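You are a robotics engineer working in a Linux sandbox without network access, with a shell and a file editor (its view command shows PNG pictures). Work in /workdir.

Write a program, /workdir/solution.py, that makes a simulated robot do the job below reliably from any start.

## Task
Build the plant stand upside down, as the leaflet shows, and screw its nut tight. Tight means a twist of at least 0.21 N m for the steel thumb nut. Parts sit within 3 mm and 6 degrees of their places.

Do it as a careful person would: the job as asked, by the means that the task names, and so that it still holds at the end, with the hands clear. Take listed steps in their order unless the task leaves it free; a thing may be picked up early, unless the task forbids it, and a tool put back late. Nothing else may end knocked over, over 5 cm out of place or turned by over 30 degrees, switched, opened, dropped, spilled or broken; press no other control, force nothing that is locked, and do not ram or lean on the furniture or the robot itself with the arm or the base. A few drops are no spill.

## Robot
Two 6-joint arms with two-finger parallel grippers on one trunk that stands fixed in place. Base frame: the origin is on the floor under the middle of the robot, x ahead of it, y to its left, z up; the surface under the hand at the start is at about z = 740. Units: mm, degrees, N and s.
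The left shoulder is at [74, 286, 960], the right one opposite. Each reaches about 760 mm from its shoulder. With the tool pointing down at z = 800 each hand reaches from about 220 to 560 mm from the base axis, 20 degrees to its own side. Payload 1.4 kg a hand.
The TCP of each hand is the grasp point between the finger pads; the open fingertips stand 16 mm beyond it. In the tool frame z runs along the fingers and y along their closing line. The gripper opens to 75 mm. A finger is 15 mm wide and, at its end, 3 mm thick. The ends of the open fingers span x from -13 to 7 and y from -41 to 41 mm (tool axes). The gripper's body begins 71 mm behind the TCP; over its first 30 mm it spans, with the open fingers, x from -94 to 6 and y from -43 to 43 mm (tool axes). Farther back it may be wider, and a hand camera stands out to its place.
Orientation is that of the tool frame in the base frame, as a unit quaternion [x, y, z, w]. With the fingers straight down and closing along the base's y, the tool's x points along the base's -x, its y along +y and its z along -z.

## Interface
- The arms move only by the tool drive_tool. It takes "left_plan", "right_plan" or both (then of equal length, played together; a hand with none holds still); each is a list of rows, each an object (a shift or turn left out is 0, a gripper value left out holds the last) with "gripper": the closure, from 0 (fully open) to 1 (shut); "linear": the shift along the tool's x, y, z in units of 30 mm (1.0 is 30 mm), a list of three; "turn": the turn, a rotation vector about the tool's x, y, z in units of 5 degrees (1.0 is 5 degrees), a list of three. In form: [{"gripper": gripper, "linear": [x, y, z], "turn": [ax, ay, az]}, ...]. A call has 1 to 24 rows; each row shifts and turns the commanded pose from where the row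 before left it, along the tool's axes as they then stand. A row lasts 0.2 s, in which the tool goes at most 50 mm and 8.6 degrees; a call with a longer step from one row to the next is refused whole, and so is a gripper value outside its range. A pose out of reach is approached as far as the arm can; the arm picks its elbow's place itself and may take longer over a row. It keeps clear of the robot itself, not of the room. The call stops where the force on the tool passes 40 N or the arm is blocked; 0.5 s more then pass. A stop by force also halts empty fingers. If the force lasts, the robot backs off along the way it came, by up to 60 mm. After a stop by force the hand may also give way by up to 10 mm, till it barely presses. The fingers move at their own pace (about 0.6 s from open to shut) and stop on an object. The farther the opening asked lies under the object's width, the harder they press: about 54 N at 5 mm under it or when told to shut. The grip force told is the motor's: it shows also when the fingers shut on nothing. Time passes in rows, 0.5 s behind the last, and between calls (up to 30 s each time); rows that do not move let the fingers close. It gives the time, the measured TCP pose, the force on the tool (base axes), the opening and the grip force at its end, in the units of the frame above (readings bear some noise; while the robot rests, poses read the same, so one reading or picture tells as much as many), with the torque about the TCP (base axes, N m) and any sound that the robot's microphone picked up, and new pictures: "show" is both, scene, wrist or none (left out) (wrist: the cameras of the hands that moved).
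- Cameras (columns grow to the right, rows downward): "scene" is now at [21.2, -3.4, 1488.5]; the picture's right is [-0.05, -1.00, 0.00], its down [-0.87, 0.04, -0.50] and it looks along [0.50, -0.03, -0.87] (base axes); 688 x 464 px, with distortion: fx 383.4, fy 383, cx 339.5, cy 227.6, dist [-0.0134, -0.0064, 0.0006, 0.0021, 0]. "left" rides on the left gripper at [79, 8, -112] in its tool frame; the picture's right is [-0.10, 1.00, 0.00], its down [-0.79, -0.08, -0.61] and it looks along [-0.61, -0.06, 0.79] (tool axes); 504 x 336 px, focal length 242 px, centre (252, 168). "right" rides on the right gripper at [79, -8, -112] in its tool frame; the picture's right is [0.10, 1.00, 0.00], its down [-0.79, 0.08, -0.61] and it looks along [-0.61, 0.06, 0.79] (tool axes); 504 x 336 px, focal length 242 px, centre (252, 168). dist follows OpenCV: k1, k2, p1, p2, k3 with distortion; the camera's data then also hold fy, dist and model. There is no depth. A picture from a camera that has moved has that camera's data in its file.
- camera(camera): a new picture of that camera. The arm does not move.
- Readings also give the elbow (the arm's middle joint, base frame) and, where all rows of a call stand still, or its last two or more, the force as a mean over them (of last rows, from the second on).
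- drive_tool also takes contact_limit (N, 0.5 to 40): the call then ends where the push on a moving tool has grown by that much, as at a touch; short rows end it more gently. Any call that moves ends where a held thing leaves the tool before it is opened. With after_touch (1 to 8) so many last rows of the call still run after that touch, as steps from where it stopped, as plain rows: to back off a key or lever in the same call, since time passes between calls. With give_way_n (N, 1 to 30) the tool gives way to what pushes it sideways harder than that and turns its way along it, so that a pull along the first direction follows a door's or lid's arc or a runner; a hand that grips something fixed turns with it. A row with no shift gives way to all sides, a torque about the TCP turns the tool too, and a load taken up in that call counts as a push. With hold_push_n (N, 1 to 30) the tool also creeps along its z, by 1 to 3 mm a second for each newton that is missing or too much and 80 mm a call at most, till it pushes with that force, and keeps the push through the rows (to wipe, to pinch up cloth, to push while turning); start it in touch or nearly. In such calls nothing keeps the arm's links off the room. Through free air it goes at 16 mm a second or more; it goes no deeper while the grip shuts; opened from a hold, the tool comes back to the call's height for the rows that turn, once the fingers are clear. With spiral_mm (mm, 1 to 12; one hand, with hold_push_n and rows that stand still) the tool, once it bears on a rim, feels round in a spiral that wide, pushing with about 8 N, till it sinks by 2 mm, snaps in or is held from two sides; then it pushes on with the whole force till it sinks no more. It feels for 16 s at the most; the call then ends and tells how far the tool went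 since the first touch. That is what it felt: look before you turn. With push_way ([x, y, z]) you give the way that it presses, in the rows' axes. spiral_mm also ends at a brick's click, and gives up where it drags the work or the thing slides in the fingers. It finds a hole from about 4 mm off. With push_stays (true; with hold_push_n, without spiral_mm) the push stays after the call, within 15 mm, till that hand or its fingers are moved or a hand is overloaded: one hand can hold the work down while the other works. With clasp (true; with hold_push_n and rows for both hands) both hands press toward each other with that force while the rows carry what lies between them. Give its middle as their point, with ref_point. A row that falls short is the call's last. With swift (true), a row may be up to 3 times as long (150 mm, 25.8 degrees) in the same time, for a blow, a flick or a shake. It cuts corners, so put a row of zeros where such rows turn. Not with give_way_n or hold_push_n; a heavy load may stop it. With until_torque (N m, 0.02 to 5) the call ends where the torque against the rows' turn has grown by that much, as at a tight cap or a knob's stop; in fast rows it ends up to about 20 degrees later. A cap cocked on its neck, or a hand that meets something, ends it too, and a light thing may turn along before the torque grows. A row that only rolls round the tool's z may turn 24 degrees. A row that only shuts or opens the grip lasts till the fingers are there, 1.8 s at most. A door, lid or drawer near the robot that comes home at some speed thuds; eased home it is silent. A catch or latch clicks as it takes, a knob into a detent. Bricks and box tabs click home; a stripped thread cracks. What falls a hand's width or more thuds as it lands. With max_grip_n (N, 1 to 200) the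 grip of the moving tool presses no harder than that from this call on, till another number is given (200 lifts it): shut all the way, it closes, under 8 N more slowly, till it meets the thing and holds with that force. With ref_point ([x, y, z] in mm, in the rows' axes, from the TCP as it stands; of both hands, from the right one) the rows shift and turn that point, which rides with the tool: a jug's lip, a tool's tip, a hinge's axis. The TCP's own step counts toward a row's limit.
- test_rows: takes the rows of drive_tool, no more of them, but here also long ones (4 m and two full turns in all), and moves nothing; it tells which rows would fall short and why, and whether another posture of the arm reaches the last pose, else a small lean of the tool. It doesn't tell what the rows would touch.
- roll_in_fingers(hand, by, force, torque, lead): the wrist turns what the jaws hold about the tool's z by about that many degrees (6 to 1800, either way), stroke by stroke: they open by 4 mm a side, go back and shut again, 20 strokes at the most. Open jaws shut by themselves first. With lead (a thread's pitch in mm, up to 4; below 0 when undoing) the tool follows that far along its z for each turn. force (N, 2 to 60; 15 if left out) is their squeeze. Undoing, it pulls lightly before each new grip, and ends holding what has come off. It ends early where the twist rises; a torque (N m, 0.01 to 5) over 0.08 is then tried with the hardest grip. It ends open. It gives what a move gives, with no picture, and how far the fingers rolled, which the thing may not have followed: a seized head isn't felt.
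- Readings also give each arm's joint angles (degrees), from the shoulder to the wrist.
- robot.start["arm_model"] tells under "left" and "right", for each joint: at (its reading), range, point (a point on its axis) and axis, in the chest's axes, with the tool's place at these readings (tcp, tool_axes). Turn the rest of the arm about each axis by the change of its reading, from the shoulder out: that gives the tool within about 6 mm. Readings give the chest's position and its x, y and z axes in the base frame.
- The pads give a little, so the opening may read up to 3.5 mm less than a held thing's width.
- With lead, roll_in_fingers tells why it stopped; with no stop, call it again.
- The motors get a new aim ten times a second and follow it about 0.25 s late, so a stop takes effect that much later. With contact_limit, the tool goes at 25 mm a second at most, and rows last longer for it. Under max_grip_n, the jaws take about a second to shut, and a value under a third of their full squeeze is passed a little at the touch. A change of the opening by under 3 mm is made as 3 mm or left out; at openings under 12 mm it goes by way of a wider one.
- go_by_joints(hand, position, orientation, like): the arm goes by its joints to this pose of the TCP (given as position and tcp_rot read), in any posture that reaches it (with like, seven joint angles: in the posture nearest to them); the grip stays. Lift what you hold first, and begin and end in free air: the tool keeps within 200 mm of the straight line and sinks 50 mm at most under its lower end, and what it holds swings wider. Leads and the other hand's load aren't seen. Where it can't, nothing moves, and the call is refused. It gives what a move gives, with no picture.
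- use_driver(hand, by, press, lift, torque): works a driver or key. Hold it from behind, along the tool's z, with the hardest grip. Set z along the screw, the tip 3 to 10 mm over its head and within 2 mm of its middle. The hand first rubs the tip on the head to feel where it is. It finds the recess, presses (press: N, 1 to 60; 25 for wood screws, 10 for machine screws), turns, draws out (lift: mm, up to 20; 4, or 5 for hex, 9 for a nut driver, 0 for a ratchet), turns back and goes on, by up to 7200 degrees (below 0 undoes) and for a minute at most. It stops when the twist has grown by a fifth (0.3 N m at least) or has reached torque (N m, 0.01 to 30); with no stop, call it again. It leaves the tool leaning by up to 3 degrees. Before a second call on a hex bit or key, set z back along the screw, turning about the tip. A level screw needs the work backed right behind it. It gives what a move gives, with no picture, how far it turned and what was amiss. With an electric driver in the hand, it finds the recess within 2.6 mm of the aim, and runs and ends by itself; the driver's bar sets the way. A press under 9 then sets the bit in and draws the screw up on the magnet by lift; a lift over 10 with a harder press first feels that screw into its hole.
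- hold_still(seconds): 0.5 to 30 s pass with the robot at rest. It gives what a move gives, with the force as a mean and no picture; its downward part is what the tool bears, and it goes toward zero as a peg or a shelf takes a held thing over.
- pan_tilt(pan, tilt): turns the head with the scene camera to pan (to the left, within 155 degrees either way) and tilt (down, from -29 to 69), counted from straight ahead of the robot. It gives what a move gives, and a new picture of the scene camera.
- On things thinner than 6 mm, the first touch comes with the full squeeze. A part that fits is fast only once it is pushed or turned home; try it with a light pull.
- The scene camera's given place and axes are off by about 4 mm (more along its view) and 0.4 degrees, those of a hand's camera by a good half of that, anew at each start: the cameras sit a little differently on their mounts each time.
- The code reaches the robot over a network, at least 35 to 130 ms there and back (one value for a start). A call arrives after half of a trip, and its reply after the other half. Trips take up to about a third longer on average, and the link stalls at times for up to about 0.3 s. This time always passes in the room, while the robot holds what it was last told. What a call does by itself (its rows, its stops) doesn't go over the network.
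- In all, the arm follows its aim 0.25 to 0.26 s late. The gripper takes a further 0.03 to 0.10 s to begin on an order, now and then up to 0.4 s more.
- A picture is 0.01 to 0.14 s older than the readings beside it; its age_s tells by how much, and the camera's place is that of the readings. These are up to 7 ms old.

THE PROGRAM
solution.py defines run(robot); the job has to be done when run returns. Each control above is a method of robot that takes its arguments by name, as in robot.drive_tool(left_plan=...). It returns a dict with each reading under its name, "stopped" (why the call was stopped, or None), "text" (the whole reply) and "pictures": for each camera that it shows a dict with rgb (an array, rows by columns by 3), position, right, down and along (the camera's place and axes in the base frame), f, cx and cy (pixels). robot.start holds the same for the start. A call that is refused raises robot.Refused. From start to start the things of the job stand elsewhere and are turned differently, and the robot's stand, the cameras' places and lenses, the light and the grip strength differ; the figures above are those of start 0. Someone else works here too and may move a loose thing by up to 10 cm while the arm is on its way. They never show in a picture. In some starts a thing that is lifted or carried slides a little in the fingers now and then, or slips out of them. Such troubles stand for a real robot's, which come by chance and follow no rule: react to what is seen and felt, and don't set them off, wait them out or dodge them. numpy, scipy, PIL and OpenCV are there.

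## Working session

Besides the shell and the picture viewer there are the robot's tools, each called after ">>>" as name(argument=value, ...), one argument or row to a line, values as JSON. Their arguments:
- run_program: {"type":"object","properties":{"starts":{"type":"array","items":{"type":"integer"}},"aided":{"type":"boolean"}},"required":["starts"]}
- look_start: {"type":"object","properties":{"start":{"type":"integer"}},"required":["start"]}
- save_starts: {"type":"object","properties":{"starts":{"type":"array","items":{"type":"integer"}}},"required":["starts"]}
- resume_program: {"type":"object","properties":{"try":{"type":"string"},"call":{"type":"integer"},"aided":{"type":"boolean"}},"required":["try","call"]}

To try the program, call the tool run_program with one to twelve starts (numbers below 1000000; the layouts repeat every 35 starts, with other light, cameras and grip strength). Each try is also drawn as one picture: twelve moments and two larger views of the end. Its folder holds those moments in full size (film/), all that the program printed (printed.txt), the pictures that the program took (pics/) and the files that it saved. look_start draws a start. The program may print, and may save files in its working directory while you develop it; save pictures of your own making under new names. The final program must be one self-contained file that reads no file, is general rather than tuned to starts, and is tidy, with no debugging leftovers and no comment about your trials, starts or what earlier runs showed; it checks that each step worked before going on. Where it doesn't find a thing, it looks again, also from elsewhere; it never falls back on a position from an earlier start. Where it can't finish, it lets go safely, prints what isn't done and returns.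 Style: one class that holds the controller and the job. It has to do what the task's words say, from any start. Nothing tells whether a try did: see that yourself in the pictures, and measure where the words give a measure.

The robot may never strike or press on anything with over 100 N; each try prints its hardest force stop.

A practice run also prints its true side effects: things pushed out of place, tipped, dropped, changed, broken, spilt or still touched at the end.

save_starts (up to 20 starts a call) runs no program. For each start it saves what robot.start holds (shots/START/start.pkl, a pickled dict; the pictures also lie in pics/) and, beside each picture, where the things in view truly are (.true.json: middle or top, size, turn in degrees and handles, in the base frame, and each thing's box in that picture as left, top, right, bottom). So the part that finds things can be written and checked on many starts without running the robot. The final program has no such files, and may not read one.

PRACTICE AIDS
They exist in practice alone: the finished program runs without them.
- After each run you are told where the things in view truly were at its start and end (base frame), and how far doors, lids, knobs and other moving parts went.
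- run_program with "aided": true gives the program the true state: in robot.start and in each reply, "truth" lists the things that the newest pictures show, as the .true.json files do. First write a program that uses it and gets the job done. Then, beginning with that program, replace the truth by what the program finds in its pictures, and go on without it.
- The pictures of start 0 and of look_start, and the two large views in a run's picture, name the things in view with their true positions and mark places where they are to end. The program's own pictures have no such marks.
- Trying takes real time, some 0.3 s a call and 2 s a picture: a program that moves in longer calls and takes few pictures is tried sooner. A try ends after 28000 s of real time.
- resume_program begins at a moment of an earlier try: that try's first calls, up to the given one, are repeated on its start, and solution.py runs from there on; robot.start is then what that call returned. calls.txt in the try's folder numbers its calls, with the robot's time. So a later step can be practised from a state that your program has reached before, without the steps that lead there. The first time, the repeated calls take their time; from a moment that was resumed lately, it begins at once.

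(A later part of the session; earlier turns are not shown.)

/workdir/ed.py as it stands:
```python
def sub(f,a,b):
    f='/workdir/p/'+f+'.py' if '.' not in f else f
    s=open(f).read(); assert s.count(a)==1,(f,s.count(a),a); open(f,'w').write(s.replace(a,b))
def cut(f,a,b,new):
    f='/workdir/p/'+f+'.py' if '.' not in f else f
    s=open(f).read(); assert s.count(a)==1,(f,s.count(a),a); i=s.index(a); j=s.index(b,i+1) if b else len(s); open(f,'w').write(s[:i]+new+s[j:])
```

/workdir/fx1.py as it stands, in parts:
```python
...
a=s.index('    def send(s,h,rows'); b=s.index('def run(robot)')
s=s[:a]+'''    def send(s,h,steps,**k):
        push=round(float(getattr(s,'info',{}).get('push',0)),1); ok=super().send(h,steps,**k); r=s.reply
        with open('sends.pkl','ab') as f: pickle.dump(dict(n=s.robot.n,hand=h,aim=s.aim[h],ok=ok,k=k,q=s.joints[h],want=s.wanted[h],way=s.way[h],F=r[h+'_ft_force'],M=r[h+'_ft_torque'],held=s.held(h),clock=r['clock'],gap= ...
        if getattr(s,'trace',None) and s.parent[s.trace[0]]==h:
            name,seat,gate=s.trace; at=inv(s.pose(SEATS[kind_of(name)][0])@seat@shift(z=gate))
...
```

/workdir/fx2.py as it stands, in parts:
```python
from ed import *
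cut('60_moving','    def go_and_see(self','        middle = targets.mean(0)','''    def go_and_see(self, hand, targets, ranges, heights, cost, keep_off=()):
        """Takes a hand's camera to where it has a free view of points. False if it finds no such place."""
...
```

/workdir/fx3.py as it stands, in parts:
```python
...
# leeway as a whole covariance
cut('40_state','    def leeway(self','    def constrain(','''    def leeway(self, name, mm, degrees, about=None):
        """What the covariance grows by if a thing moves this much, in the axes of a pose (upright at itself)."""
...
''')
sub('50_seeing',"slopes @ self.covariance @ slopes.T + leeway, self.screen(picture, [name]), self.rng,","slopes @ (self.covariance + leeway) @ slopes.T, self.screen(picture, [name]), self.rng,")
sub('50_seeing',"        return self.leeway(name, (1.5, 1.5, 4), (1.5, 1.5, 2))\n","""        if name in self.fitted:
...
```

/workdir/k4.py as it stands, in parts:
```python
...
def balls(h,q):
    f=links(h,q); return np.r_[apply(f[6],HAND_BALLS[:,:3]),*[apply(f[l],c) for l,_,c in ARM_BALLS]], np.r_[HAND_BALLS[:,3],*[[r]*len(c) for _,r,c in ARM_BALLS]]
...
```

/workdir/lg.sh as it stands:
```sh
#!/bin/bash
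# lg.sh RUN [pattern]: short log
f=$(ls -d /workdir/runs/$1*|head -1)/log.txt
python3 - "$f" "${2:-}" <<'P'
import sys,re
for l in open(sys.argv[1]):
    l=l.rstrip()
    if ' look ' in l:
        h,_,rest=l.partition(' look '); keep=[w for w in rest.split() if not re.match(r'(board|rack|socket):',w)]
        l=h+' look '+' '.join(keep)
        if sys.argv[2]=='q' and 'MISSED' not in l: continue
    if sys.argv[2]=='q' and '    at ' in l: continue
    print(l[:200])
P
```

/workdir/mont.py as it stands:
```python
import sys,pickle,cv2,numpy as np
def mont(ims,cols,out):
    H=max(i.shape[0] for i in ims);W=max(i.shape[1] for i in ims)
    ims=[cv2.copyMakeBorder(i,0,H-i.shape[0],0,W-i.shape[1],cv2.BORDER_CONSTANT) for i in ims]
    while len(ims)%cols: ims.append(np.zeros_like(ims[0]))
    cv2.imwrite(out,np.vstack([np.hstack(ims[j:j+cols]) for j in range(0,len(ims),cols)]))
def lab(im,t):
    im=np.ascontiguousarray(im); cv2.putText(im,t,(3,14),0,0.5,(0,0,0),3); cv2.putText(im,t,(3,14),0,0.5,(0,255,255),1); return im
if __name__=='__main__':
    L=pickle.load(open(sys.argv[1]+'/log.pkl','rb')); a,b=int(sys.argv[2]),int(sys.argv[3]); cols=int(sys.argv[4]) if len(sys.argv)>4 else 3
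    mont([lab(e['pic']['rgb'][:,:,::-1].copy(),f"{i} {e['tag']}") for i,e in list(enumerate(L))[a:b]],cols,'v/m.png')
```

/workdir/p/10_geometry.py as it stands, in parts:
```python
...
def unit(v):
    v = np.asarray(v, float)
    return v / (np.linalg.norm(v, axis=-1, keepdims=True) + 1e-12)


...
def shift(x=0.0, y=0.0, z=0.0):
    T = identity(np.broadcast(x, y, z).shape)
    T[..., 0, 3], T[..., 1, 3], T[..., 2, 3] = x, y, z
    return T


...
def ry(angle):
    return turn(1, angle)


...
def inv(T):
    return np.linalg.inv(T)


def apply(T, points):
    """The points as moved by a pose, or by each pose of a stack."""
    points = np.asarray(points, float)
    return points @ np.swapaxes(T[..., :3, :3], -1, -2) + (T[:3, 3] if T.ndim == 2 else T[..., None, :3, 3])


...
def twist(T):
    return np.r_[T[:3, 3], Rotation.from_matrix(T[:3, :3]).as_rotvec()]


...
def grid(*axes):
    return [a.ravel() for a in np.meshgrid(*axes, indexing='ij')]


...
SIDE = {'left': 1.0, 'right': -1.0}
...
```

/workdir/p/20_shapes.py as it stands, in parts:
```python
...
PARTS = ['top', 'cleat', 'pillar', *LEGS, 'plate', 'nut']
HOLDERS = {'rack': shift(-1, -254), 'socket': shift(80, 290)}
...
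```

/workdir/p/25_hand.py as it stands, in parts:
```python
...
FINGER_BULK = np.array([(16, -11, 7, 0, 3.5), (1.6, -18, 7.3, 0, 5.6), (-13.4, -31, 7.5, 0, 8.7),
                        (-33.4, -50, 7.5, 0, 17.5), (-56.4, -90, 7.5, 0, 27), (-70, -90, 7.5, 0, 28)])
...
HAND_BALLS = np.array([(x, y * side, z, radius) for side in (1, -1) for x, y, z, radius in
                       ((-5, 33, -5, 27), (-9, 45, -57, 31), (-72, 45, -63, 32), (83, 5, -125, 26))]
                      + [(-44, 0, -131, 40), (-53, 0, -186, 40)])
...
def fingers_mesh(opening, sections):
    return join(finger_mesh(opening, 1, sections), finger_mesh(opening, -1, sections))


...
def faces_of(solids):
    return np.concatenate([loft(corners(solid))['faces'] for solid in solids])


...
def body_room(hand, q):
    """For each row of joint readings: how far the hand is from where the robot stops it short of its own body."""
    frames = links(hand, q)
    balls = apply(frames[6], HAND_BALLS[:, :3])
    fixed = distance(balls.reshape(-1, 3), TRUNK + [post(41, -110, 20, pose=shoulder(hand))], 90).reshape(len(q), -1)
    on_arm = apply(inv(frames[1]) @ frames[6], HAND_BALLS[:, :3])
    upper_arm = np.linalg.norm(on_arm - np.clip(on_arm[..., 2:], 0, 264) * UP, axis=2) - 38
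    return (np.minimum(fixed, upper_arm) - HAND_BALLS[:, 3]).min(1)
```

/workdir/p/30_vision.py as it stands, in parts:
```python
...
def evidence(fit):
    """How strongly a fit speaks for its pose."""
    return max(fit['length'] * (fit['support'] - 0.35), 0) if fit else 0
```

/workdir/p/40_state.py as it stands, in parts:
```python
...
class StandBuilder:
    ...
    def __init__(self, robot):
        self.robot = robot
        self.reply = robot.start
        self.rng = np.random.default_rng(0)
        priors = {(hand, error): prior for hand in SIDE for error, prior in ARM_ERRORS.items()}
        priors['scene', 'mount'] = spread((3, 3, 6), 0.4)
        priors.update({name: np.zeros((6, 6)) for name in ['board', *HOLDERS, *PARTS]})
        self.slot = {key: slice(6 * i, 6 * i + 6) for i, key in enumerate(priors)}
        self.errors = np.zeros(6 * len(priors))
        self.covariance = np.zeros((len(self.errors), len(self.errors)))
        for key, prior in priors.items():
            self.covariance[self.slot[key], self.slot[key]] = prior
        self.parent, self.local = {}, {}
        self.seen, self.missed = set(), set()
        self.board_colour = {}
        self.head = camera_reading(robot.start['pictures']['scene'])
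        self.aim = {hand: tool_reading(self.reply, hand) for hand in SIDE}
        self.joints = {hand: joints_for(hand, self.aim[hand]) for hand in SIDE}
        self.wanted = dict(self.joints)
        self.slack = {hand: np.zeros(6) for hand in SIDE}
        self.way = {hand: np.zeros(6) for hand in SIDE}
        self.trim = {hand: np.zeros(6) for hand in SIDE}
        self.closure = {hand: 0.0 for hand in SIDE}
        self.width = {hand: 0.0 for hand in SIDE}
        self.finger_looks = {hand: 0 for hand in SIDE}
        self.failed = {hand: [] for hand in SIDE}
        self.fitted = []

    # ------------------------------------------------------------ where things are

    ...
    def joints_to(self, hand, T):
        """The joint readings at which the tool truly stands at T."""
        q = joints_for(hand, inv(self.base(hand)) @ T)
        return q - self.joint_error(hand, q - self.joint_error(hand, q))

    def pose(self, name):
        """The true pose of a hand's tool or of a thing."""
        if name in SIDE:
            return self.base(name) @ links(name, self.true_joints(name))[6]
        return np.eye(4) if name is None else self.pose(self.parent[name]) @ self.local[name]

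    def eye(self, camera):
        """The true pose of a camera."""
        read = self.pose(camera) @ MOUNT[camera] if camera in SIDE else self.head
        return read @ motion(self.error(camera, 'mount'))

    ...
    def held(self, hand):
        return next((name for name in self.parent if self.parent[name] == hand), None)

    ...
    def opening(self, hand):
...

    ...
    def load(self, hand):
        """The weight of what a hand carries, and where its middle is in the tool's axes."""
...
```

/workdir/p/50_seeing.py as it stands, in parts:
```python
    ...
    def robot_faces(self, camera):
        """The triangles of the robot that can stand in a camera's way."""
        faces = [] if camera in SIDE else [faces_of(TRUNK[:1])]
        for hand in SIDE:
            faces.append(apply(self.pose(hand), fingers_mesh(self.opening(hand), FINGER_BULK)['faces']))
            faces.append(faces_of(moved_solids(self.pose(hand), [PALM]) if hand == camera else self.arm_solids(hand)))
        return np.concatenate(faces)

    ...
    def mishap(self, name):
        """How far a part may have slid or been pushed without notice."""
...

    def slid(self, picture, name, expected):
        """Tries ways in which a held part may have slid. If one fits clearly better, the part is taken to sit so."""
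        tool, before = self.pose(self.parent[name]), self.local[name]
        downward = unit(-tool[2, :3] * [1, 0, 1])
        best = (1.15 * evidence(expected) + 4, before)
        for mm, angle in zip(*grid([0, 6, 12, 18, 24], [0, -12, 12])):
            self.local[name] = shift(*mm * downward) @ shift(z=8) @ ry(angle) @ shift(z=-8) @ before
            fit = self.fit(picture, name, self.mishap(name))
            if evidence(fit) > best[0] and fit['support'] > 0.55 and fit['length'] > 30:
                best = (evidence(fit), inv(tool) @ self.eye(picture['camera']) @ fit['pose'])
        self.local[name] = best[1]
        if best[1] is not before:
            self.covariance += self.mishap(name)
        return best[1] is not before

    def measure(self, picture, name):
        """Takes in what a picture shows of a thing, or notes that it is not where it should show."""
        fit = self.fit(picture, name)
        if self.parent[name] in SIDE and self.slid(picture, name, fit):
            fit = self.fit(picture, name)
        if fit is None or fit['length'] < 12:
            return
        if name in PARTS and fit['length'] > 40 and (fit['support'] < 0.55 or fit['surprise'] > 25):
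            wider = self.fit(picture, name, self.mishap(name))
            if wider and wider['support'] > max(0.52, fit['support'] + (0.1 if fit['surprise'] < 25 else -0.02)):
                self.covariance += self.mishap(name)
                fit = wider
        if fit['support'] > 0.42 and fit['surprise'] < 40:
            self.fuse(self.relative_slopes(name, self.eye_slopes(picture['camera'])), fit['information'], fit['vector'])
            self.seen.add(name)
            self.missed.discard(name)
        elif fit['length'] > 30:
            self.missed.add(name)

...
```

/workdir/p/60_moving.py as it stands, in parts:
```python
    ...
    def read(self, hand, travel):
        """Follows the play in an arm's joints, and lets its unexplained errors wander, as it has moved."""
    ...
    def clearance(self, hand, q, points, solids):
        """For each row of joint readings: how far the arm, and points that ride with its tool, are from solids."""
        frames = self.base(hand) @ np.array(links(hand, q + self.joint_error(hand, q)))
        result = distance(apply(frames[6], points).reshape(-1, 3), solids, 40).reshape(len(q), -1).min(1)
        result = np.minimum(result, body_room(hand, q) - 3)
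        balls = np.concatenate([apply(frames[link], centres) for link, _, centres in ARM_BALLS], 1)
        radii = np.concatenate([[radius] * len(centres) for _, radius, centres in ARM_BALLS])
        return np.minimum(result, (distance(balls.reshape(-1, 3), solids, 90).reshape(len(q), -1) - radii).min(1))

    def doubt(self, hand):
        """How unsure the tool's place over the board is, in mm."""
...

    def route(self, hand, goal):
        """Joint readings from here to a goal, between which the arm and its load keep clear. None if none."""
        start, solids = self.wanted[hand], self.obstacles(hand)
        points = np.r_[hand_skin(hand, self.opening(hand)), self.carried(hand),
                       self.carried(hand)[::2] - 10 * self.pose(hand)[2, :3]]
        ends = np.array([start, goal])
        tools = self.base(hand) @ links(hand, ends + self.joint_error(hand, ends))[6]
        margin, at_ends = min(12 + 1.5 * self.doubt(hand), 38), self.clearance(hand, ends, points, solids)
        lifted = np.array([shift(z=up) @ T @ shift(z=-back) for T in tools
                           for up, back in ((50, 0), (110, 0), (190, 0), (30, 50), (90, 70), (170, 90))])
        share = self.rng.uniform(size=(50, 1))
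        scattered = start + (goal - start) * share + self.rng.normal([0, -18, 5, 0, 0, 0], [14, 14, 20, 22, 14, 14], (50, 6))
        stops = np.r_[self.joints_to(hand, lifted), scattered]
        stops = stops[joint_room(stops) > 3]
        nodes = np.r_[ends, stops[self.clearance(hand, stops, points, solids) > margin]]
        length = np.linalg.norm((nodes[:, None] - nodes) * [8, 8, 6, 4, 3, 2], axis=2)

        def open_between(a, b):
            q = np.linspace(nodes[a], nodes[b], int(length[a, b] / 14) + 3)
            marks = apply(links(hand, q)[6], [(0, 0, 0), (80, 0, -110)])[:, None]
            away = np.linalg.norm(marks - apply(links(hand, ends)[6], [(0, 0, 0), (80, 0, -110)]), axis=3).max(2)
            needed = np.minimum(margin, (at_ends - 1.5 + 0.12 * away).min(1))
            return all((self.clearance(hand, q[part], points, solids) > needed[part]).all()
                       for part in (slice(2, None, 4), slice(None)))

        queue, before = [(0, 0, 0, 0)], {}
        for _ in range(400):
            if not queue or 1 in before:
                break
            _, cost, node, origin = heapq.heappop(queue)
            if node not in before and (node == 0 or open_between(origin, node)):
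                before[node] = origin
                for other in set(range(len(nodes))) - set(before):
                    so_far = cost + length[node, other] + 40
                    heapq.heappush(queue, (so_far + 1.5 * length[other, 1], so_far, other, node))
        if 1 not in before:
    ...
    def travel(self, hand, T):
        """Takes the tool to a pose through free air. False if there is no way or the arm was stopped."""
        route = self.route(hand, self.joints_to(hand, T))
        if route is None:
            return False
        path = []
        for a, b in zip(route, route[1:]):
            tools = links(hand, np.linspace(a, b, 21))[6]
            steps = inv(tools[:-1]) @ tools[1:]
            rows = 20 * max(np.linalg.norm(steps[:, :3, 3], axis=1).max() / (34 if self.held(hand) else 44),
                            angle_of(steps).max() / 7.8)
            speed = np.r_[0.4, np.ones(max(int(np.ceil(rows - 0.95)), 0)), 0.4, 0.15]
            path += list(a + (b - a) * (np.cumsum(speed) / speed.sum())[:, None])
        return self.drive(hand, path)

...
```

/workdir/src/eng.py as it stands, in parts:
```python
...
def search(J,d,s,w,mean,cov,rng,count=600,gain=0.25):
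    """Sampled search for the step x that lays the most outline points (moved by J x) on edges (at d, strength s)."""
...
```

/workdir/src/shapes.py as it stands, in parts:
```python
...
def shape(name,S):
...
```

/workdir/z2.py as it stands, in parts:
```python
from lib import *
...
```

```bash
cd /workdir; ./lg.sh 032_start98 | sed -n '/take leg3/,/leg3_done/p' | cut -c1-170 | grep -v "    at " | head -50; python z2.py 032_start98 leg3 "(25,0,40)" 110 2 274 278 281 287
```

```text
[265 398s] take leg3 right lean 18 [23.9  0.  38.9]
[268 403s] look right doubt 0.3 leg3:0.83/171/1 leg4:0.65/180/3
[270 405s] look right doubt 0.3 leg3:0.76/153/0 leg4:0.64/176/2
[272 408s]  took True gap 13.2 [-0.3  0.   0.4  0.   0.  -0. ]
[274 410s] SLID leg3 right [-0.4 -0.2 -1.3 -0.1 -1.5  0.3]
[274 410s] look right doubt 0.3 leg3:0.63/111/2 leg3:0.58/140/0 leg4:0.64/227/1
[274 410s] MARK leg3_held
[278 422s] SLID leg3 right [-0.6 -0.   0.8  0.1 -0.1 -0. ]
[278 422s] look right doubt 0.5 top:0.62/54/2 pillar:0.79/100/3 leg1:0.72/137/13 leg3:0.73/141/0 leg3:0.73/139/0 nut:0.65/35/0
[279 425s] TRAVEL FAILED left [197.7  18.6 971.2]
[279 425s] TRAVEL FAILED left [193.5  22.1 961. ]
[279 425s] MARK leg3_gate
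[281 434s] SLID leg3 right [ 1.6  0.1  1.4  0.3  3.7 -0.4]
[281 434s] look right doubt 0.5 top:0.61/49/1 pillar:0.86/129/7 leg1:0.69/170/6 leg3:0.71/132/0 leg3:0.73/120/1 nut:0.71/36/0
[287 445s] SLID leg3 right [ 2.  -0.   0.5  0.3  4.5 -0.4]
[287 445s] look right doubt 0.5 top:0.60/46/1 pillar:0.83/119/1 leg1:0.67/160/2 leg3:0.71/137/1 leg3:0.71/141/1 nut:0.73/35/0
[293 457s] SLID leg3 right [ 1.3 -0.2  1.8  0.3  4.2  0.2]
[293 457s] look right doubt 0.5 top:0.58/52/1 pillar:0.84/139/7 leg1:0.70/186/0 leg3:0.69/123/0 leg3:0.74/103/1 nut:0.73/35/0
[297 468s] enter leg3 False
[300 471s] SLID leg3 right [ 0.3  0.3 -1.3 -0.2 -0.2 -0.6]
[300 471s] look right doubt 0.5 top:0.62/51/1 pillar:0.76/98/0 leg1:0.71/131/3 leg3:0.71/141/3 leg3:0.71/141/0 nut:0.77/35/0
[302 479s] look left doubt 0.5 top:0.80/26/1 cleat:0.97/26/1 pillar:0.80/168/3 leg1:0.76/108/6 leg2:0.85/59/4 leg3:0.81/102/5 leg4:0.75/43/0
[302 479s] MARK leg3_gate
[305 481s] SLID leg3 right [2.4 0.  0.3 0.2 3.1 0.2]
[305 481s] look right doubt 0.4 top:0.60/47/3 pillar:0.84/140/3 leg1:0.70/178/1 leg3:0.76/115/2 leg3:0.75/167/1 nut:0.82/35/0
[306 481s] look left doubt 0.5 top:0.79/20/1 cleat:0.97/26/0 pillar:0.76/151/1 leg1:0.76/108/1 leg2:0.86/60/1 leg3:0.77/98/9 leg4:0.76/43/0
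[308 485s] enter leg3 True
[325 497s] look right doubt 0.5 top:0.61/51/1 cleat:0.97/13/1 pillar:0.85/186/8 leg1:0.70/204/1 leg3:0.83/121/4 nut:0.80/35/0
[326 497s] look left doubt 0.4 top:0.84/22/1 cleat:0.96/26/0 pillar:0.75/115/1 leg1:0.80/104/1 leg2:0.87/59/1 leg3:0.83/110/11 leg4:0.77/44/0
[326 497s] leg3 seated at [-0.1  0.1 -1.1]
[326 497s] MARK leg3_done
```

View /workdir/v/m.png

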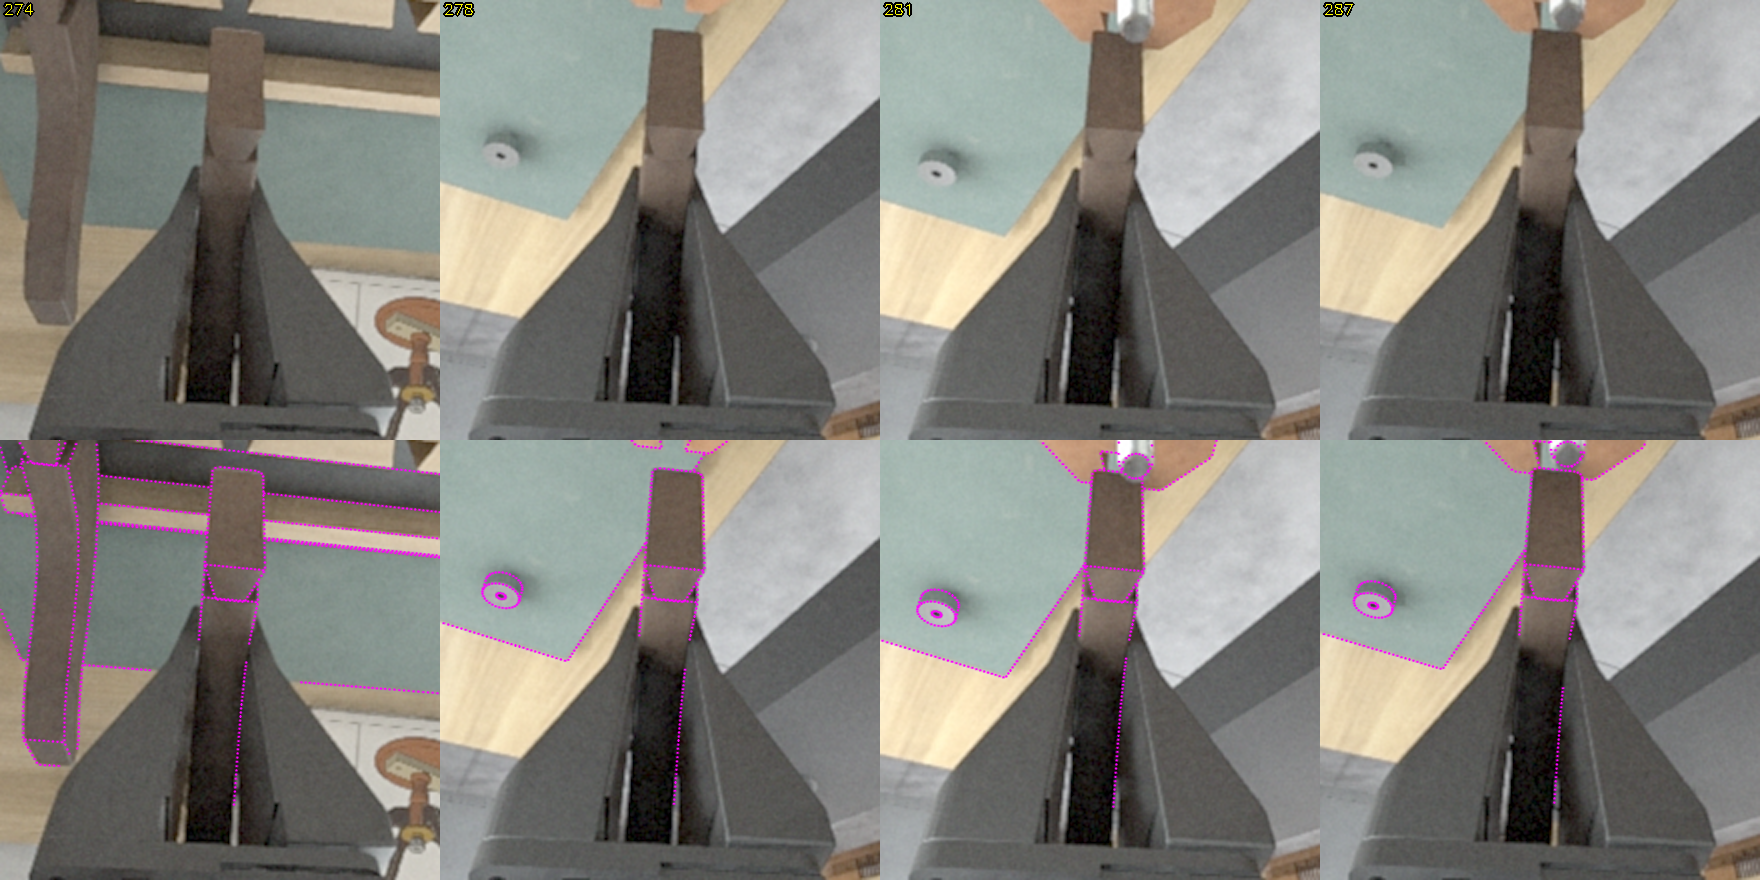

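```bash
cd /workdir; python - <<'E'
import glob,re
for d in sorted(glob.glob('runs/03[12]*')):
    L=open(d+'/log.txt').read().split('\n')
    for i,l in enumerate(L):
        m=re.search(r'\[(\d+) .*SLID (\w+) (\w+) (.*)',l)
        if m:
            nx=next(x for x in L[i+1:] if ' look ' in x)
            print(d[5:],m[1],m[2],m[3],re.sub(r'\s+',' ',m[4]),[w.split(':')[1] for w in nx.split() if w.split(':')[0].endswith(m[2]) and ':' in w])
E
```

```text
031_start72 388 nut right [ -2.6 -0.2 2.4 1.5 -14. -0.3] ['0.51/28/3', '0.67/32/2']
031_start72 392 nut left [ 1.2 0.1 -2.1 -1.9 13.6 0.2] ['0.47/90/9', '0.70/76/0']
031_start73 80 pillar left [ 4.8 0. 5.8 0.3 -1.6 -0. ] ['0.43/481/10', '0.78/477/0']
031_start73 148 leg2 right [-0.1 -0.1 3.4 0.2 0.9 0.4] ['0.77/105/1', '0.82/138/0']
031_start73 188 leg2 right [ 1.1 -0.3 -1.8 0.2 0. 0.5] ['0.79/111/1', '0.82/147/0']
031_start73 197 leg2 right [ 0.9 -0.2 -1.6 0.2 0.1 0.4] ['0.81/106/5', '0.84/139/0']
031_start73 203 leg2 right [ 0.4 -0.4 -3.7 1.1 -3.2 1. ] ['0.83/109/9', '0.78/177/0']
031_start73 249 leg2 right [ 3.1 -0.4 -0.1 0.3 5.6 0.2] ['0.79/106/1', '0.82/142/1']
031_start73 258 leg2 right [ 2.9 -0.5 0.1 0.3 5. 0.4] ['0.78/105/1', '0.77/108/1']
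031_start77 302 leg4 right [-0.3 -0.4 -0.9 -0.7 -2.2 0.3] ['0.73/132/6', '0.72/134/0']
032_start102 42 cleat right [ -1.6 0.1 3. -1.3 -14.3 -0.2] ['0.41/257/33', '0.78/230/1']
032_start109 187 leg2 right [-1.7 -0. -0.4 -0.1 -1.7 0.1] ['0.55/128/1', '0.55/127/0', '0.55/127/0']
032_start70 323 leg4 right [ 2.1 0.1 5.6 0.1 10.4 -0.3] ['0.64/137/2', '0.59/147/0']
032_start75 75 pillar left [ 2.2 0. 3.9 0. -3.5 0.2] ['0.59/376/4', '0.77/399/0']
032_start75 145 leg1 right [ 1.5 -0.3 0.8 0.7 9.3 0.1] ['0.65/113/2', '0.64/110/1']
032_start75 150 leg1 left [-1.6 0.7 -0.5 -1. -7.4 -1. ] ['0.49/140/9', '0.85/108/1']
032_start75 153 leg1 right [ 4.5 -0.7 13.1 1.6 6.9 1.2] ['0.67/100/5', '0.59/112/0']
032_start75 154 leg1 left [ -2.6 0.4 -12.1 -1. -5.1 -0.6] ['0.42/140/8', '0.82/109/2']
032_start75 336 leg4 right [ 1.4 0.2 13.6 -0.1 -1.9 -0.4] ['0.47/128/5', '0.68/133/0']
032_start76 179 leg2 right [ 3.6 0.3 7.3 0.1 4.1 -0.3] ['0.56/169/4', '0.66/172/0']
032_start90 246 leg3 right [ 2. -0.2 1.2 -0.4 -0.7 0.7] ['0.64/178/14', '0.77/177/0']
032_start90 290 leg3 right [ 0.4 -0.2 -2.4 -0. -1.5 0.3] ['0.79/143/4', '0.79/176/0']
032_start90 384 leg4 right [ 4.8 -0. 1.8 -0.5 -0.4 0.8] ['0.58/171/28', '0.76/161/0']
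032_start90 441 plate left [-1.5 -0.3 2.5 0.6 0.3 -0.2] ['0.71/193/0', '0.78/196/0']
032_start90 442 plate right [ 1.5 0. -2.4 -0.4 -0.1 0. ] ['0.45/63/8', '0.78/59/1']
032_start92 138 leg1 right [-1.9 0.3 1.7 0.1 -1.1 0.2] ['0.80/168/8', '0.81/208/0']
032_start92 144 leg1 right [-0.8 0. 0.1 -0. -1.1 0.1] ['0.83/150/2', '0.82/159/1']
032_start92 292 leg4 right [ 3.1 0.1 4.5 -0.2 12.3 -0.6] ['0.62/132/5', '0.60/166/4']
032_start92 302 leg4 right [ 3.4 -0.2 11.9 -0.3 4.9 0.5] ['0.62/144/5', '0.49/110/2', '0.64/161/8']
032_start98 169 leg1 right [ 2.8 -0.2 6.3 0.1 2.3 -0.1] ['0.65/106/3', '0.53/109/0', '0.67/102/3']
032_start98 224 leg2 right [ 3.9 -0.2 0.2 0.3 5.8 -0.5] ['0.61/105/4', '0.61/116/0']
032_start98 228 leg2 right [-1.9 0.2 -1.8 -0.1 4.7 -0.1] ['0.59/115/3', '0.63/117/0']
032_start98 233 leg2 right [ 1.1 -0.2 -0.4 0.6 1.2 1.1] ['0.66/101/4', '0.63/127/1']
032_start98 274 leg3 right [-0.4 -0.2 -1.3 -0.1 -1.5 0.3] ['0.63/111/2', '0.58/140/0']
032_start98 278 leg3 right [-0.6 -0. 0.8 0.1 -0.1 -0. ] ['0.73/141/0', '0.73/139/0']
032_start98 281 leg3 right [ 1.6 0.1 1.4 0.3 3.7 -0.4] ['0.71/132/0', '0.73/120/1']
032_start98 287 leg3 right [ 2. -0. 0.5 0.3 4.5 -0.4] ['0.71/137/1', '0.71/141/1']
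032_start98 293 leg3 right [ 1.3 -0.2 1.8 0.3 4.2 0.2] ['0.69/123/0', '0.74/103/1']
032_start98 300 leg3 right [ 0.3 0.3 -1.3 -0.2 -0.2 -0.6] ['0.71/141/3', '0.71/141/0']
032_start98 305 leg3 right [2.4 0. 0.3 0.2 3.1 0.2] ['0.76/115/2', '0.75/167/1']
```

```bash
cd /workdir; for r in 75 92; do ./lg.sh 032_start$r | sed -n '/plate_done/,$p' | sed -E 's/(leg[1-4]|cleat|pillar|plate|top):[0-9./]+ ?//g' | cut -c1-130 | head -32; done
```

```text
[415 560s] MARK plate_done
[421 574s] look left doubt 0.4 
[421 574s] find nut True [511.3 487.8 739.2] yaw 2 tilt 18 nut:0.87/49/0
[423 597s] look left doubt 0.3 
[423 597s] find nut True [511.1 487.9 739.1] yaw 1 tilt 17 nut:0.87/50/0
[425 618s] look left doubt 0.4 
[425 618s] find nut True [512.2 488.7 739.4] yaw 10 tilt 18 nut:0.84/53/0
[427 638s] look left doubt 0.4 
[427 638s] find nut True [511.8 488.9 739.8] yaw 9 tilt 18 nut:0.87/52/0
[429 659s] look left doubt 0.4 
[429 659s] find nut True [512. 489. 740.] yaw 10 tilt 18 nut:0.86/53/0
[431 680s] look left doubt 0.4 
[431 680s] find nut True [511.6 488.8 739.9] yaw 8 tilt 18 nut:0.86/53/0
[433 704s] look left doubt 0.3 
[433 704s] find nut True [512.  488.8 738.7] yaw 10 tilt 17 nut:0.87/43/0
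[435 728s] look left doubt 0.3 
[435 728s] find nut True [512.  488.7 738.1] yaw 10 tilt 16 nut:0.85/44/0
[437 750s] look left doubt 0.3 
[437 750s] find nut True [512.  488.5 738.5] yaw 10 tilt 16 nut:0.86/50/0
[439 773s] look left doubt 0.3 
[439 773s] find nut True [512.3 488.6 738. ] yaw 11 tilt 17 nut:0.86/47/1
Traceback (most recent call last):
  File "solution.py", line 2221, in run
    try: MAIN(b)
         ~~~~^^^
  File "solution.py", line 2225, in MAIN
    def MAIN(b): b.build()
                 ~~~~~~~^^
  File "solution.py", line 2042, in build
    self.add(name)
    ~~~~~~~~^^^^^^
  File "solution.py", line 2031, in add
[367 505s] MARK plate_done
[372 517s] look scene nut:0.65/19/0
[375 521s] look left doubt 0.5
[375 521s] find nut True [435.3 441.4 746.3] yaw 7 tilt 36 nut:0.74/27/1
[377 546s] look left doubt 0.4
[377 546s] find nut True [437.7 442.5 742.9] yaw -2 tilt 37 nut:0.81/63/1
[379 570s] look left doubt 0.5
[379 570s] find nut True [437.  442.3 742.5] yaw 4 tilt 37 nut:0.77/64/0
[381 592s] look left doubt 0.5
[381 592s] find nut True [437.1 442.2 742.7] yaw 4 tilt 37 nut:0.77/63/0
[383 613s] look left doubt 0.5
[383 613s] find nut True [437.2 442.3 742.7] yaw 4 tilt 37 nut:0.73/65/0
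[385 634s] look left doubt 0.5
[385 634s] find nut True [437.1 441.8 743.3] yaw 3 tilt 37 nut:0.74/64/0
[387 656s] look left doubt 0.5
[387 656s] find nut True [437.1 441.5 744.3] yaw 3 tilt 37 nut:0.78/65/0
[390 664s] look right doubt 0.4 nut:0.51/22/2
[390 664s] find top True [380.1  -7.6 752.4] yaw 121 tilt 0 
[390 664s] move stand [380.1  -7.6 752.4] 121 -> [380.1  -6.7 752.6] 136
[390 664s] take top right lean 20 [  0.9   3.3 167.4]
[393 673s] look right doubt 0.4 nut:0.71/23/1
[395 674s] look right doubt 0.4 nut:0.70/23/1
[400 681s]  took False gap 21.8
[400 681s]  stand at [380.6  -7.2 752.5] 121
[403 688s] look left doubt 0.5 MISSED top
[403 688s] find nut True [436.9 441.6 744.4] yaw 4 tilt 37 nut:0.78/64/0
[405 712s] look scene nut:0.85/19/0
[408 717s] look right doubt 0.4 nut:0.51/22/2
[408 717s] find top True [380.4  -7.2 752.2] yaw 121 tilt 0 
[411 726s] look left doubt 0.5
[411 726s] find nut True [425.1 707.7 740.5] yaw -2 tilt 0 nut:0.59/20/0
[411 726s] take nut left lean 25 [-3. -3. 21.]
```

```bash
cd /workdir; python - <<'E'
import json,glob
for i in (5,22,4,31):
    for f in glob.glob(f'shots/{i}/pics/*scene.true.json'):
        d=json.load(open(f)); d=d if isinstance(d,list) else d.get('things',d)
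        print(i,[t for t in d if 'nut' in str(t.get('name'))])
E
python z2.py 032_start75 nut "(0,0,8)" 45 5 421 433; cp v/m.png v/a.png;  python z2.py 032_start92 nut "(0,0,8)" 45 5 375 377 411; python -c "
import cv2,numpy as np
cv2.imwrite('v/m.png',cv2.resize(np.hstack([cv2.imread('v/a.png'),cv2.imread('v/m.png')]),None,fx=.75,fy=.75,interpolation=cv2.INTER_AREA))"
```

```text
5 [{'name': 'curved walnut leg', 'centre': [509.0, -90.0, 810.0], 'size': [100.0, 14.0, 96.0], 'yaw': 0.0, 'tilt': 0, 'foot_top_z': [761.0, 858.0], 'box': [388, 181, 398, 225]}, {'name': 'curved walnut leg', 'centre': [509.0, -146.0, 810.0], 'size': [100.0, 14.0, 96.0], 'yaw': 0.0, 'tilt': 0, 'foot_top_z': [761.0, 858.0], 'box': [407, 182, 419, 227]}, {'name': 'curved walnut leg', 'centre': [509.0, -202.0, 810.0], 'size': [100.0, 14.0, 96.0], 'yaw': 0.0, 'tilt': 0, 'foot_top_z': [761.0, 858.0], 'box': [426, 184, 439, 229]}, {'name': 'curved walnut leg', 'centre': [509.0, -258.0, 810.0], 'size': [100.0, 14.0, 96.0], 'yaw': 0.0, 'tilt': 1, 'foot_top_z': [761.0, 858.0], 'box': [445, 186, 460, 231]}, {'name': 'steel thumb nut', 'centre': [510.0, 496.0, 748.0], 'size': [30.0, 30.0, 17.0], 'yaw': -80.0, 'tilt': 0, 'foot_top_z': [740.0, 757.0], 'box': [198, 195, 210, 205]}]
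22 [{'name': 'curved walnut leg', 'centre': [509.0, -140.0, 810.0], 'size': [100.0, 14.0, 96.0], 'yaw': 0.0, 'tilt': 0, 'foot_top_z': [761.0, 858.0], 'box': [452, 237, 470, 289]}, {'name': 'curved walnut leg', 'centre': [509.0, -196.0, 810.0], 'size': [100.0, 14.0, 96.0], 'yaw': 0.0, 'tilt': 0, 'foot_top_z': [761.0, 858.0], 'box': [475, 243, 495, 295]}, {'name': 'curved walnut leg', 'centre': [509.0, -252.0, 810.0], 'size': [100.0, 14.0, 96.0], 'yaw': 0.0, 'tilt': 0, 'foot_top_z': [761.0, 858.0], 'box': [498, 249, 520, 302]}, {'name': 'curved walnut leg', 'centre': [509.0, -308.0, 810.0], 'size': [100.0, 14.0, 96.0], 'yaw': 0.0, 'tilt': 1, 'foot_top_z': [761.0, 858.0], 'box': [522, 255, 546, 308]}, {'name': 'steel thumb nut', 'centre': [432.0, 443.0, 752.0], 'size': [30.0, 30.0, 17.0], 'yaw': 108.0, 'tilt': 36, 'foot_top_z': [734.0, 770.0], 'box': [230, 241, 240, 252]}]
4 [{'name': 'curved walnut leg', 'centre': [409.0, -90.0, 810.0], 'size': [100.0, 14.0, 96.0], 'yaw': 0.0, 'tilt': 0, 'foot_top_z': [761.0, 858.0], 'box': [432, 177, 458, 226]}, {'name': 'curved walnut leg', 'centre': [409.0, -146.0, 810.0], 'size': [100.0, 14.0, 96.0], 'yaw': 0.0, 'tilt': 0, 'foot_top_z': [761.0, 858.0], 'box': [453, 185, 480, 234]}, {'name': 'curved walnut leg', 'centre': [409.0, -202.0, 810.0], 'size': [100.0, 14.0, 96.0], 'yaw': 0.0, 'tilt': 0, 'foot_top_z': [761.0, 858.0], 'box': [474, 192, 504, 242]}, {'name': 'curved walnut leg', 'centre': [409.0, -258.0, 810.0], 'size': [100.0, 14.0, 96.0], 'yaw': 0.0, 'tilt': 1, 'foot_top_z': [761.0, 858.0], 'box': [496, 200, 528, 250]}, {'name': 'steel thumb nut', 'centre': [396.0, 496.0, 748.0], 'size': [30.0, 30.0, 17.0], 'yaw': -96.0, 'tilt': 0, 'foot_top_z': [740.0, 757.0], 'box': [234, 143, 246, 153]}]
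31 [{'name': 'curved walnut leg', 'centre': [459.0, -190.0, 810.0], 'size': [100.0, 14.0, 96.0], 'yaw': 0.0, 'tilt': 0, 'foot_top_z': [761.0, 858.0], 'box': [431, 229, 438, 252]}, {'name': 'curved walnut leg', 'centre': [459.0, -246.0, 810.0], 'size': [100.0, 14.0, 96.0], 'yaw': 0.0, 'tilt': 0, 'foot_top_z': [761.0, 858.0], 'box': [457, 196, 472, 254]}, {'name': 'curved walnut leg', 'centre': [459.0, -302.0, 810.0], 'size': [100.0, 14.0, 96.0], 'yaw': 0.0, 'tilt': 0, 'foot_top_z': [761.0, 858.0], 'box': [481, 198, 499, 256]}, {'name': 'curved walnut leg', 'centre': [459.0, -358.0, 810.0], 'size': [100.0, 14.0, 96.0], 'yaw': 0.0, 'tilt': 1, 'foot_top_z': [761.0, 858.0], 'box': [507, 199, 526, 258]}, {'name': 'steel thumb nut', 'centre': [432.0, 401.0, 748.0], 'size': [30.0, 30.0, 17.0], 'yaw': 151.0, 'tilt': 0, 'foot_top_z': [740.0, 757.0], 'box': [170, 229, 185, 243]}]
```

View /workdir/v/m.png

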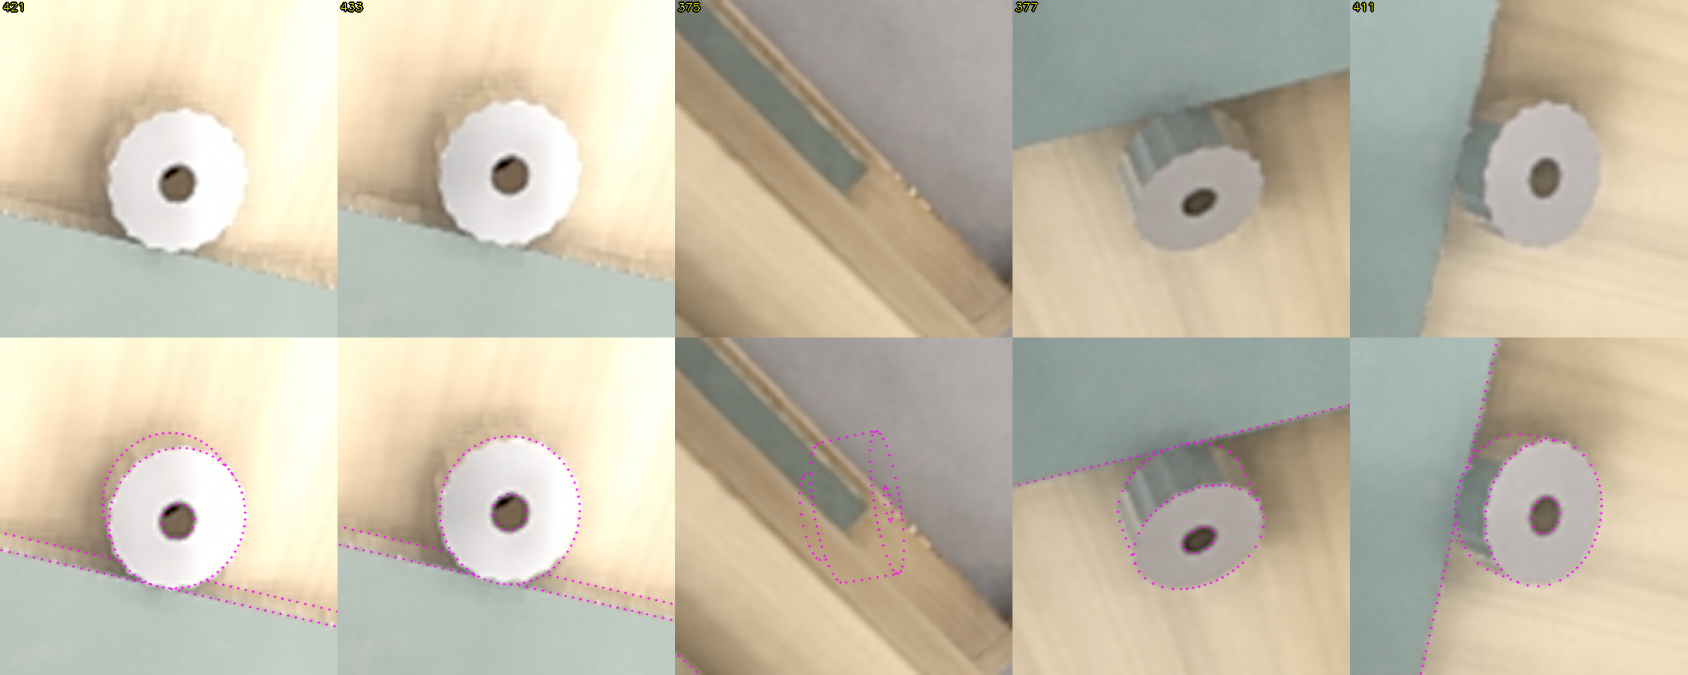

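```bash
cd /workdir; cp -r p p_032; cat > fx5.py <<'E'
from ed import *
# wrist in front of the first joint
sub('25_hand',"""    return (np.minimum(fixed, upper_arm) - HAND_BALLS[:, 3]).min(1)""",
"""    wrist_out = ((frames[4] - frames[0])[:, :3, 3] * frames[0][:, :3, 0]).sum(1)
    return np.minimum((np.minimum(fixed, upper_arm) - HAND_BALLS[:, 3]).min(1), wrist_out - 50)""")
sub('25_hand','''how far the hand is from where the robot stops it short of its own body."""''',
 '''how far the hand is from the robot's body, and the wrist from the first axis."""''')
sub('25_hand',"90).reshape(len(q), -1)\n    on_arm","90).reshape(balls.shape[:2])\n    on_arm")
sub('60_moving',"solids, 40).reshape(len(q), -1).min(1)","solids, 40).reshape(len(q), len(points)).min(1)")
sub('60_moving',"solids, 90).reshape(len(q), -1) - radii","solids, 90).reshape(balls.shape[:2]) - radii")
# route: second try with more nodes
sub('60_moving','''    def route(self, hand, goal):
        """Joint readings from here to a goal, between which the arm and its load keep clear. None if none."""''',
'''    def route(self, hand, goal, count, margin):
        """Joint readings from here to a goal, between which the arm and its load keep clear. None if none.

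        The way leads over poses above its ends and so many random ones.
        """''')
sub('60_moving',"min(12 + 1.5 * self.doubt(hand), 38), self.clearance(hand, ends","min(margin + 1.5 * self.doubt(hand), 38), self.clearance(hand, ends")
sub('60_moving',"""        share = self.rng.uniform(size=(50, 1))
        scattered = start + (goal - start) * share + self.rng.normal([0, -18, 5, 0, 0, 0], [14, 14, 20, 22, 14, 14], (50, 6))
""","""        share, width = self.rng.uniform(size=(count, 1)), self.rng.uniform(0.4, 1.6, (count, 1))
        scattered = start + (goal - start) * share + width * self.rng.normal([0, -18, 5, 0, 0, 0], [14, 14, 20, 22, 14, 14], (count, 6))
""")
sub('60_moving',"for _ in range(400):\n            if not queue","for _ in range(6 * count):\n            if not queue")
sub('60_moving',"""        route = self.route(hand, self.joints_to(hand, T))
        if route is None:
            return False
""","""        for count, margin in ((60, 12), (200, 7)):
            route = self.route(hand, self.joints_to(hand, T), count, margin)
            if route is not None:
                break
        else:
            return False
""")
# slides
sub('50_seeing',"""            faces.append(apply(self.pose(hand), fingers_mesh(self.opening(hand), FINGER_BULK)['faces']))
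            faces.append(faces_of(moved""","""            opening = self.opening(hand) - 2.5 * bool(self.held(hand))
            faces.append(apply(self.pose(hand), fingers_mesh(opening, FINGER_BULK)['faces']))
            faces.append(faces_of(moved""")
cut('50_seeing',"    def slid(self","    def measure(self",'''    def slides(self, name):
        """Other poses on its parent that a held part, or one let go over its seat, may have slid to."""
        local = self.local[name]
        if self.parent[name] in SIDE:
            downward = unit(-self.pose(self.parent[name])[2, :3] * [1, 0, 1])
            return [shift(*mm * downward) @ shift(z=8) @ ry(angle) @ shift(z=-8) @ local
                    for mm, angle in zip(*grid([0, 6, 12, 18, 24], [0, -12, 12]))]
        if name in self.unsettled:
            above = (inv(self.unsettled[name]) @ local)[2, 3]
            return [local @ shift(z=-mm) for mm in np.linspace(above, 0, int(abs(above) / 5) + 2)]
        return []

    def slid(self, picture, name, expected):
        """Tries the ways in which a part may have slid. If one fits clearly better, the part is taken to sit so."""
        before, support = self.local[name], expected['support'] if expected and expected['length'] > 12 else 0
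        best = (evidence(expected) + 4, before)
        for local in self.slides(name) if support < 0.8 else []:
            self.local[name] = local
            fit = self.fit(picture, name, self.mishap(name))
            if evidence(fit) > best[0] and fit['support'] > max(0.55, support + 0.09) and fit['length'] > 35:
                best = (evidence(fit), inv(self.pose(self.parent[name])) @ self.eye(picture['camera']) @ fit['pose'])
        self.local[name] = best[1]
        if best[1] is not before:
            self.covariance += self.mishap(name)
        return best[1] is not before

''')
sub('50_seeing',"        if self.parent[name] in SIDE and self.slid(picture, name, fit):","        if self.slid(picture, name, fit):")
sub('40_state',"        self.fitted = []\n","        self.fitted = []\n        self.unsettled = {}  # The seats of parts that are on the stand, but not yet seen to be home.\n")
E
python fx5.py; cat > s7.py <<'E'
from lib import *
import re
ev=[]
for d in sorted(glob.glob('runs/03[12]*')):
    for l in open(d+'/log.txt'):
        m=re.search(r'\[(\d+) .*SLID (\w+) (\w+) (.*)',l)
        if m: ev.append((d[5:],int(m[1]),m[2]))
for r,n,name in ev:
    b,p=load(r,n); b.unsettled={}; p.pop('robot',None)
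    for o in ['board',*HOLDERS,*PARTS]:
        if o==name: break
        if o in b.local: b.measure(p,o)
    before=b.local[name]; e=b.fit(p,name); s=b.slid(p,name,e); f=b.fit(p,name)
    print(r,n,name,p['camera'],f"{e['support']:.2f}/{e['length']:.0f}" if e else None,*((f"-> {f['support']:.2f}/{f['length']:.0f}",(twist(shift(z=-8)@b.local[name]@inv(before)@shift(z=8))*[1,1,1,57,57,57]).round(1)) if s else ()),flush=True)
E
export OMP_NUM_THREADS=1 OPENBLAS_NUM_THREADS=1; python s7.py
```

```text
031_start72 388 nut right 0.46/25 -> 0.56/52 [ 3.9 -0.3 19.2  0.9 -2.  -0.1]
031_start72 392 nut left 0.45/74 -> 0.72/70 [ 1.   0.1 -1.8 -1.8 13.4  0.4]
031_start73 80 pillar left 0.43/468 -> 0.79/469 [ 4.8 -0.   5.8  0.3 -1.6 -0. ]
031_start73 148 leg2 right 0.76/106
031_start73 188 leg2 right 0.79/111
031_start73 197 leg2 right 0.78/105
031_start73 203 leg2 right 0.83/109
031_start73 249 leg2 right 0.78/105
031_start73 258 leg2 right 0.78/105
031_start77 302 leg4 right 0.78/127
032_start102 42 cleat right 0.40/218 -> 0.81/214 [ -1.6   0.2   2.9  -1.6 -14.2  -0.3]
032_start109 187 leg2 right 0.61/104
032_start70 323 leg4 right 0.64/137
032_start75 75 pillar left 0.59/376 -> 0.77/406 [ 2.2  0.   3.9  0.  -3.5  0.2]
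032_start75 145 leg1 right 0.65/112
032_start75 150 leg1 left 0.50/143 -> 0.85/109 [-1.6  0.6 -0.5 -0.9 -7.4 -1. ]
032_start75 153 leg1 right 0.67/100
032_start75 154 leg1 left 0.43/141 -> 0.82/110 [ -2.6   0.4 -12.1  -1.1  -5.1  -0.6]
032_start75 336 leg4 right 0.41/112 -> 0.64/105 [ 1.2 -0.  14.7  0.  -1.5 -0.1]
032_start76 179 leg2 right 0.49/110 -> 0.72/145 [ 3.6  0.4  6.7  0.1  3.6 -0.5]
032_start90 246 leg3 right 0.65/147 -> 0.80/147 [ 2.2 -0.2  0.4 -0.4 -1.   0.6]
032_start90 290 leg3 right 0.79/143
032_start90 384 leg4 right 0.58/142 -> 0.80/141 [ 4.9 -0.1  1.4 -0.4 -0.6  0.8]
032_start90 441 plate left 0.72/182
032_start90 442 plate right 0.45/62 -> 0.77/62 [ 1.3 -0.1 -2.4 -0.1 -0.2 -0.1]
032_start92 138 leg1 right 0.86/153
032_start92 144 leg1 right 0.83/147
032_start92 292 leg4 right 0.62/132
032_start92 302 leg4 right 0.64/130
032_start98 169 leg1 right 0.65/106
032_start98 224 leg2 right 0.61/106
032_start98 228 leg2 right 0.59/109 -> 0.68/109 [-4.2  0.  -2.4 -0.4 -4.4  0.4]
032_start98 233 leg2 right 0.66/101
032_start98 274 leg3 right 0.63/111
032_start98 278 leg3 right 0.77/109
032_start98 281 leg3 right 0.75/106
032_start98 287 leg3 right 0.75/108
032_start98 293 leg3 right 0.74/104
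032_start98 300 leg3 right 0.81/141
032_start98 305 leg3 right 0.75/102
```

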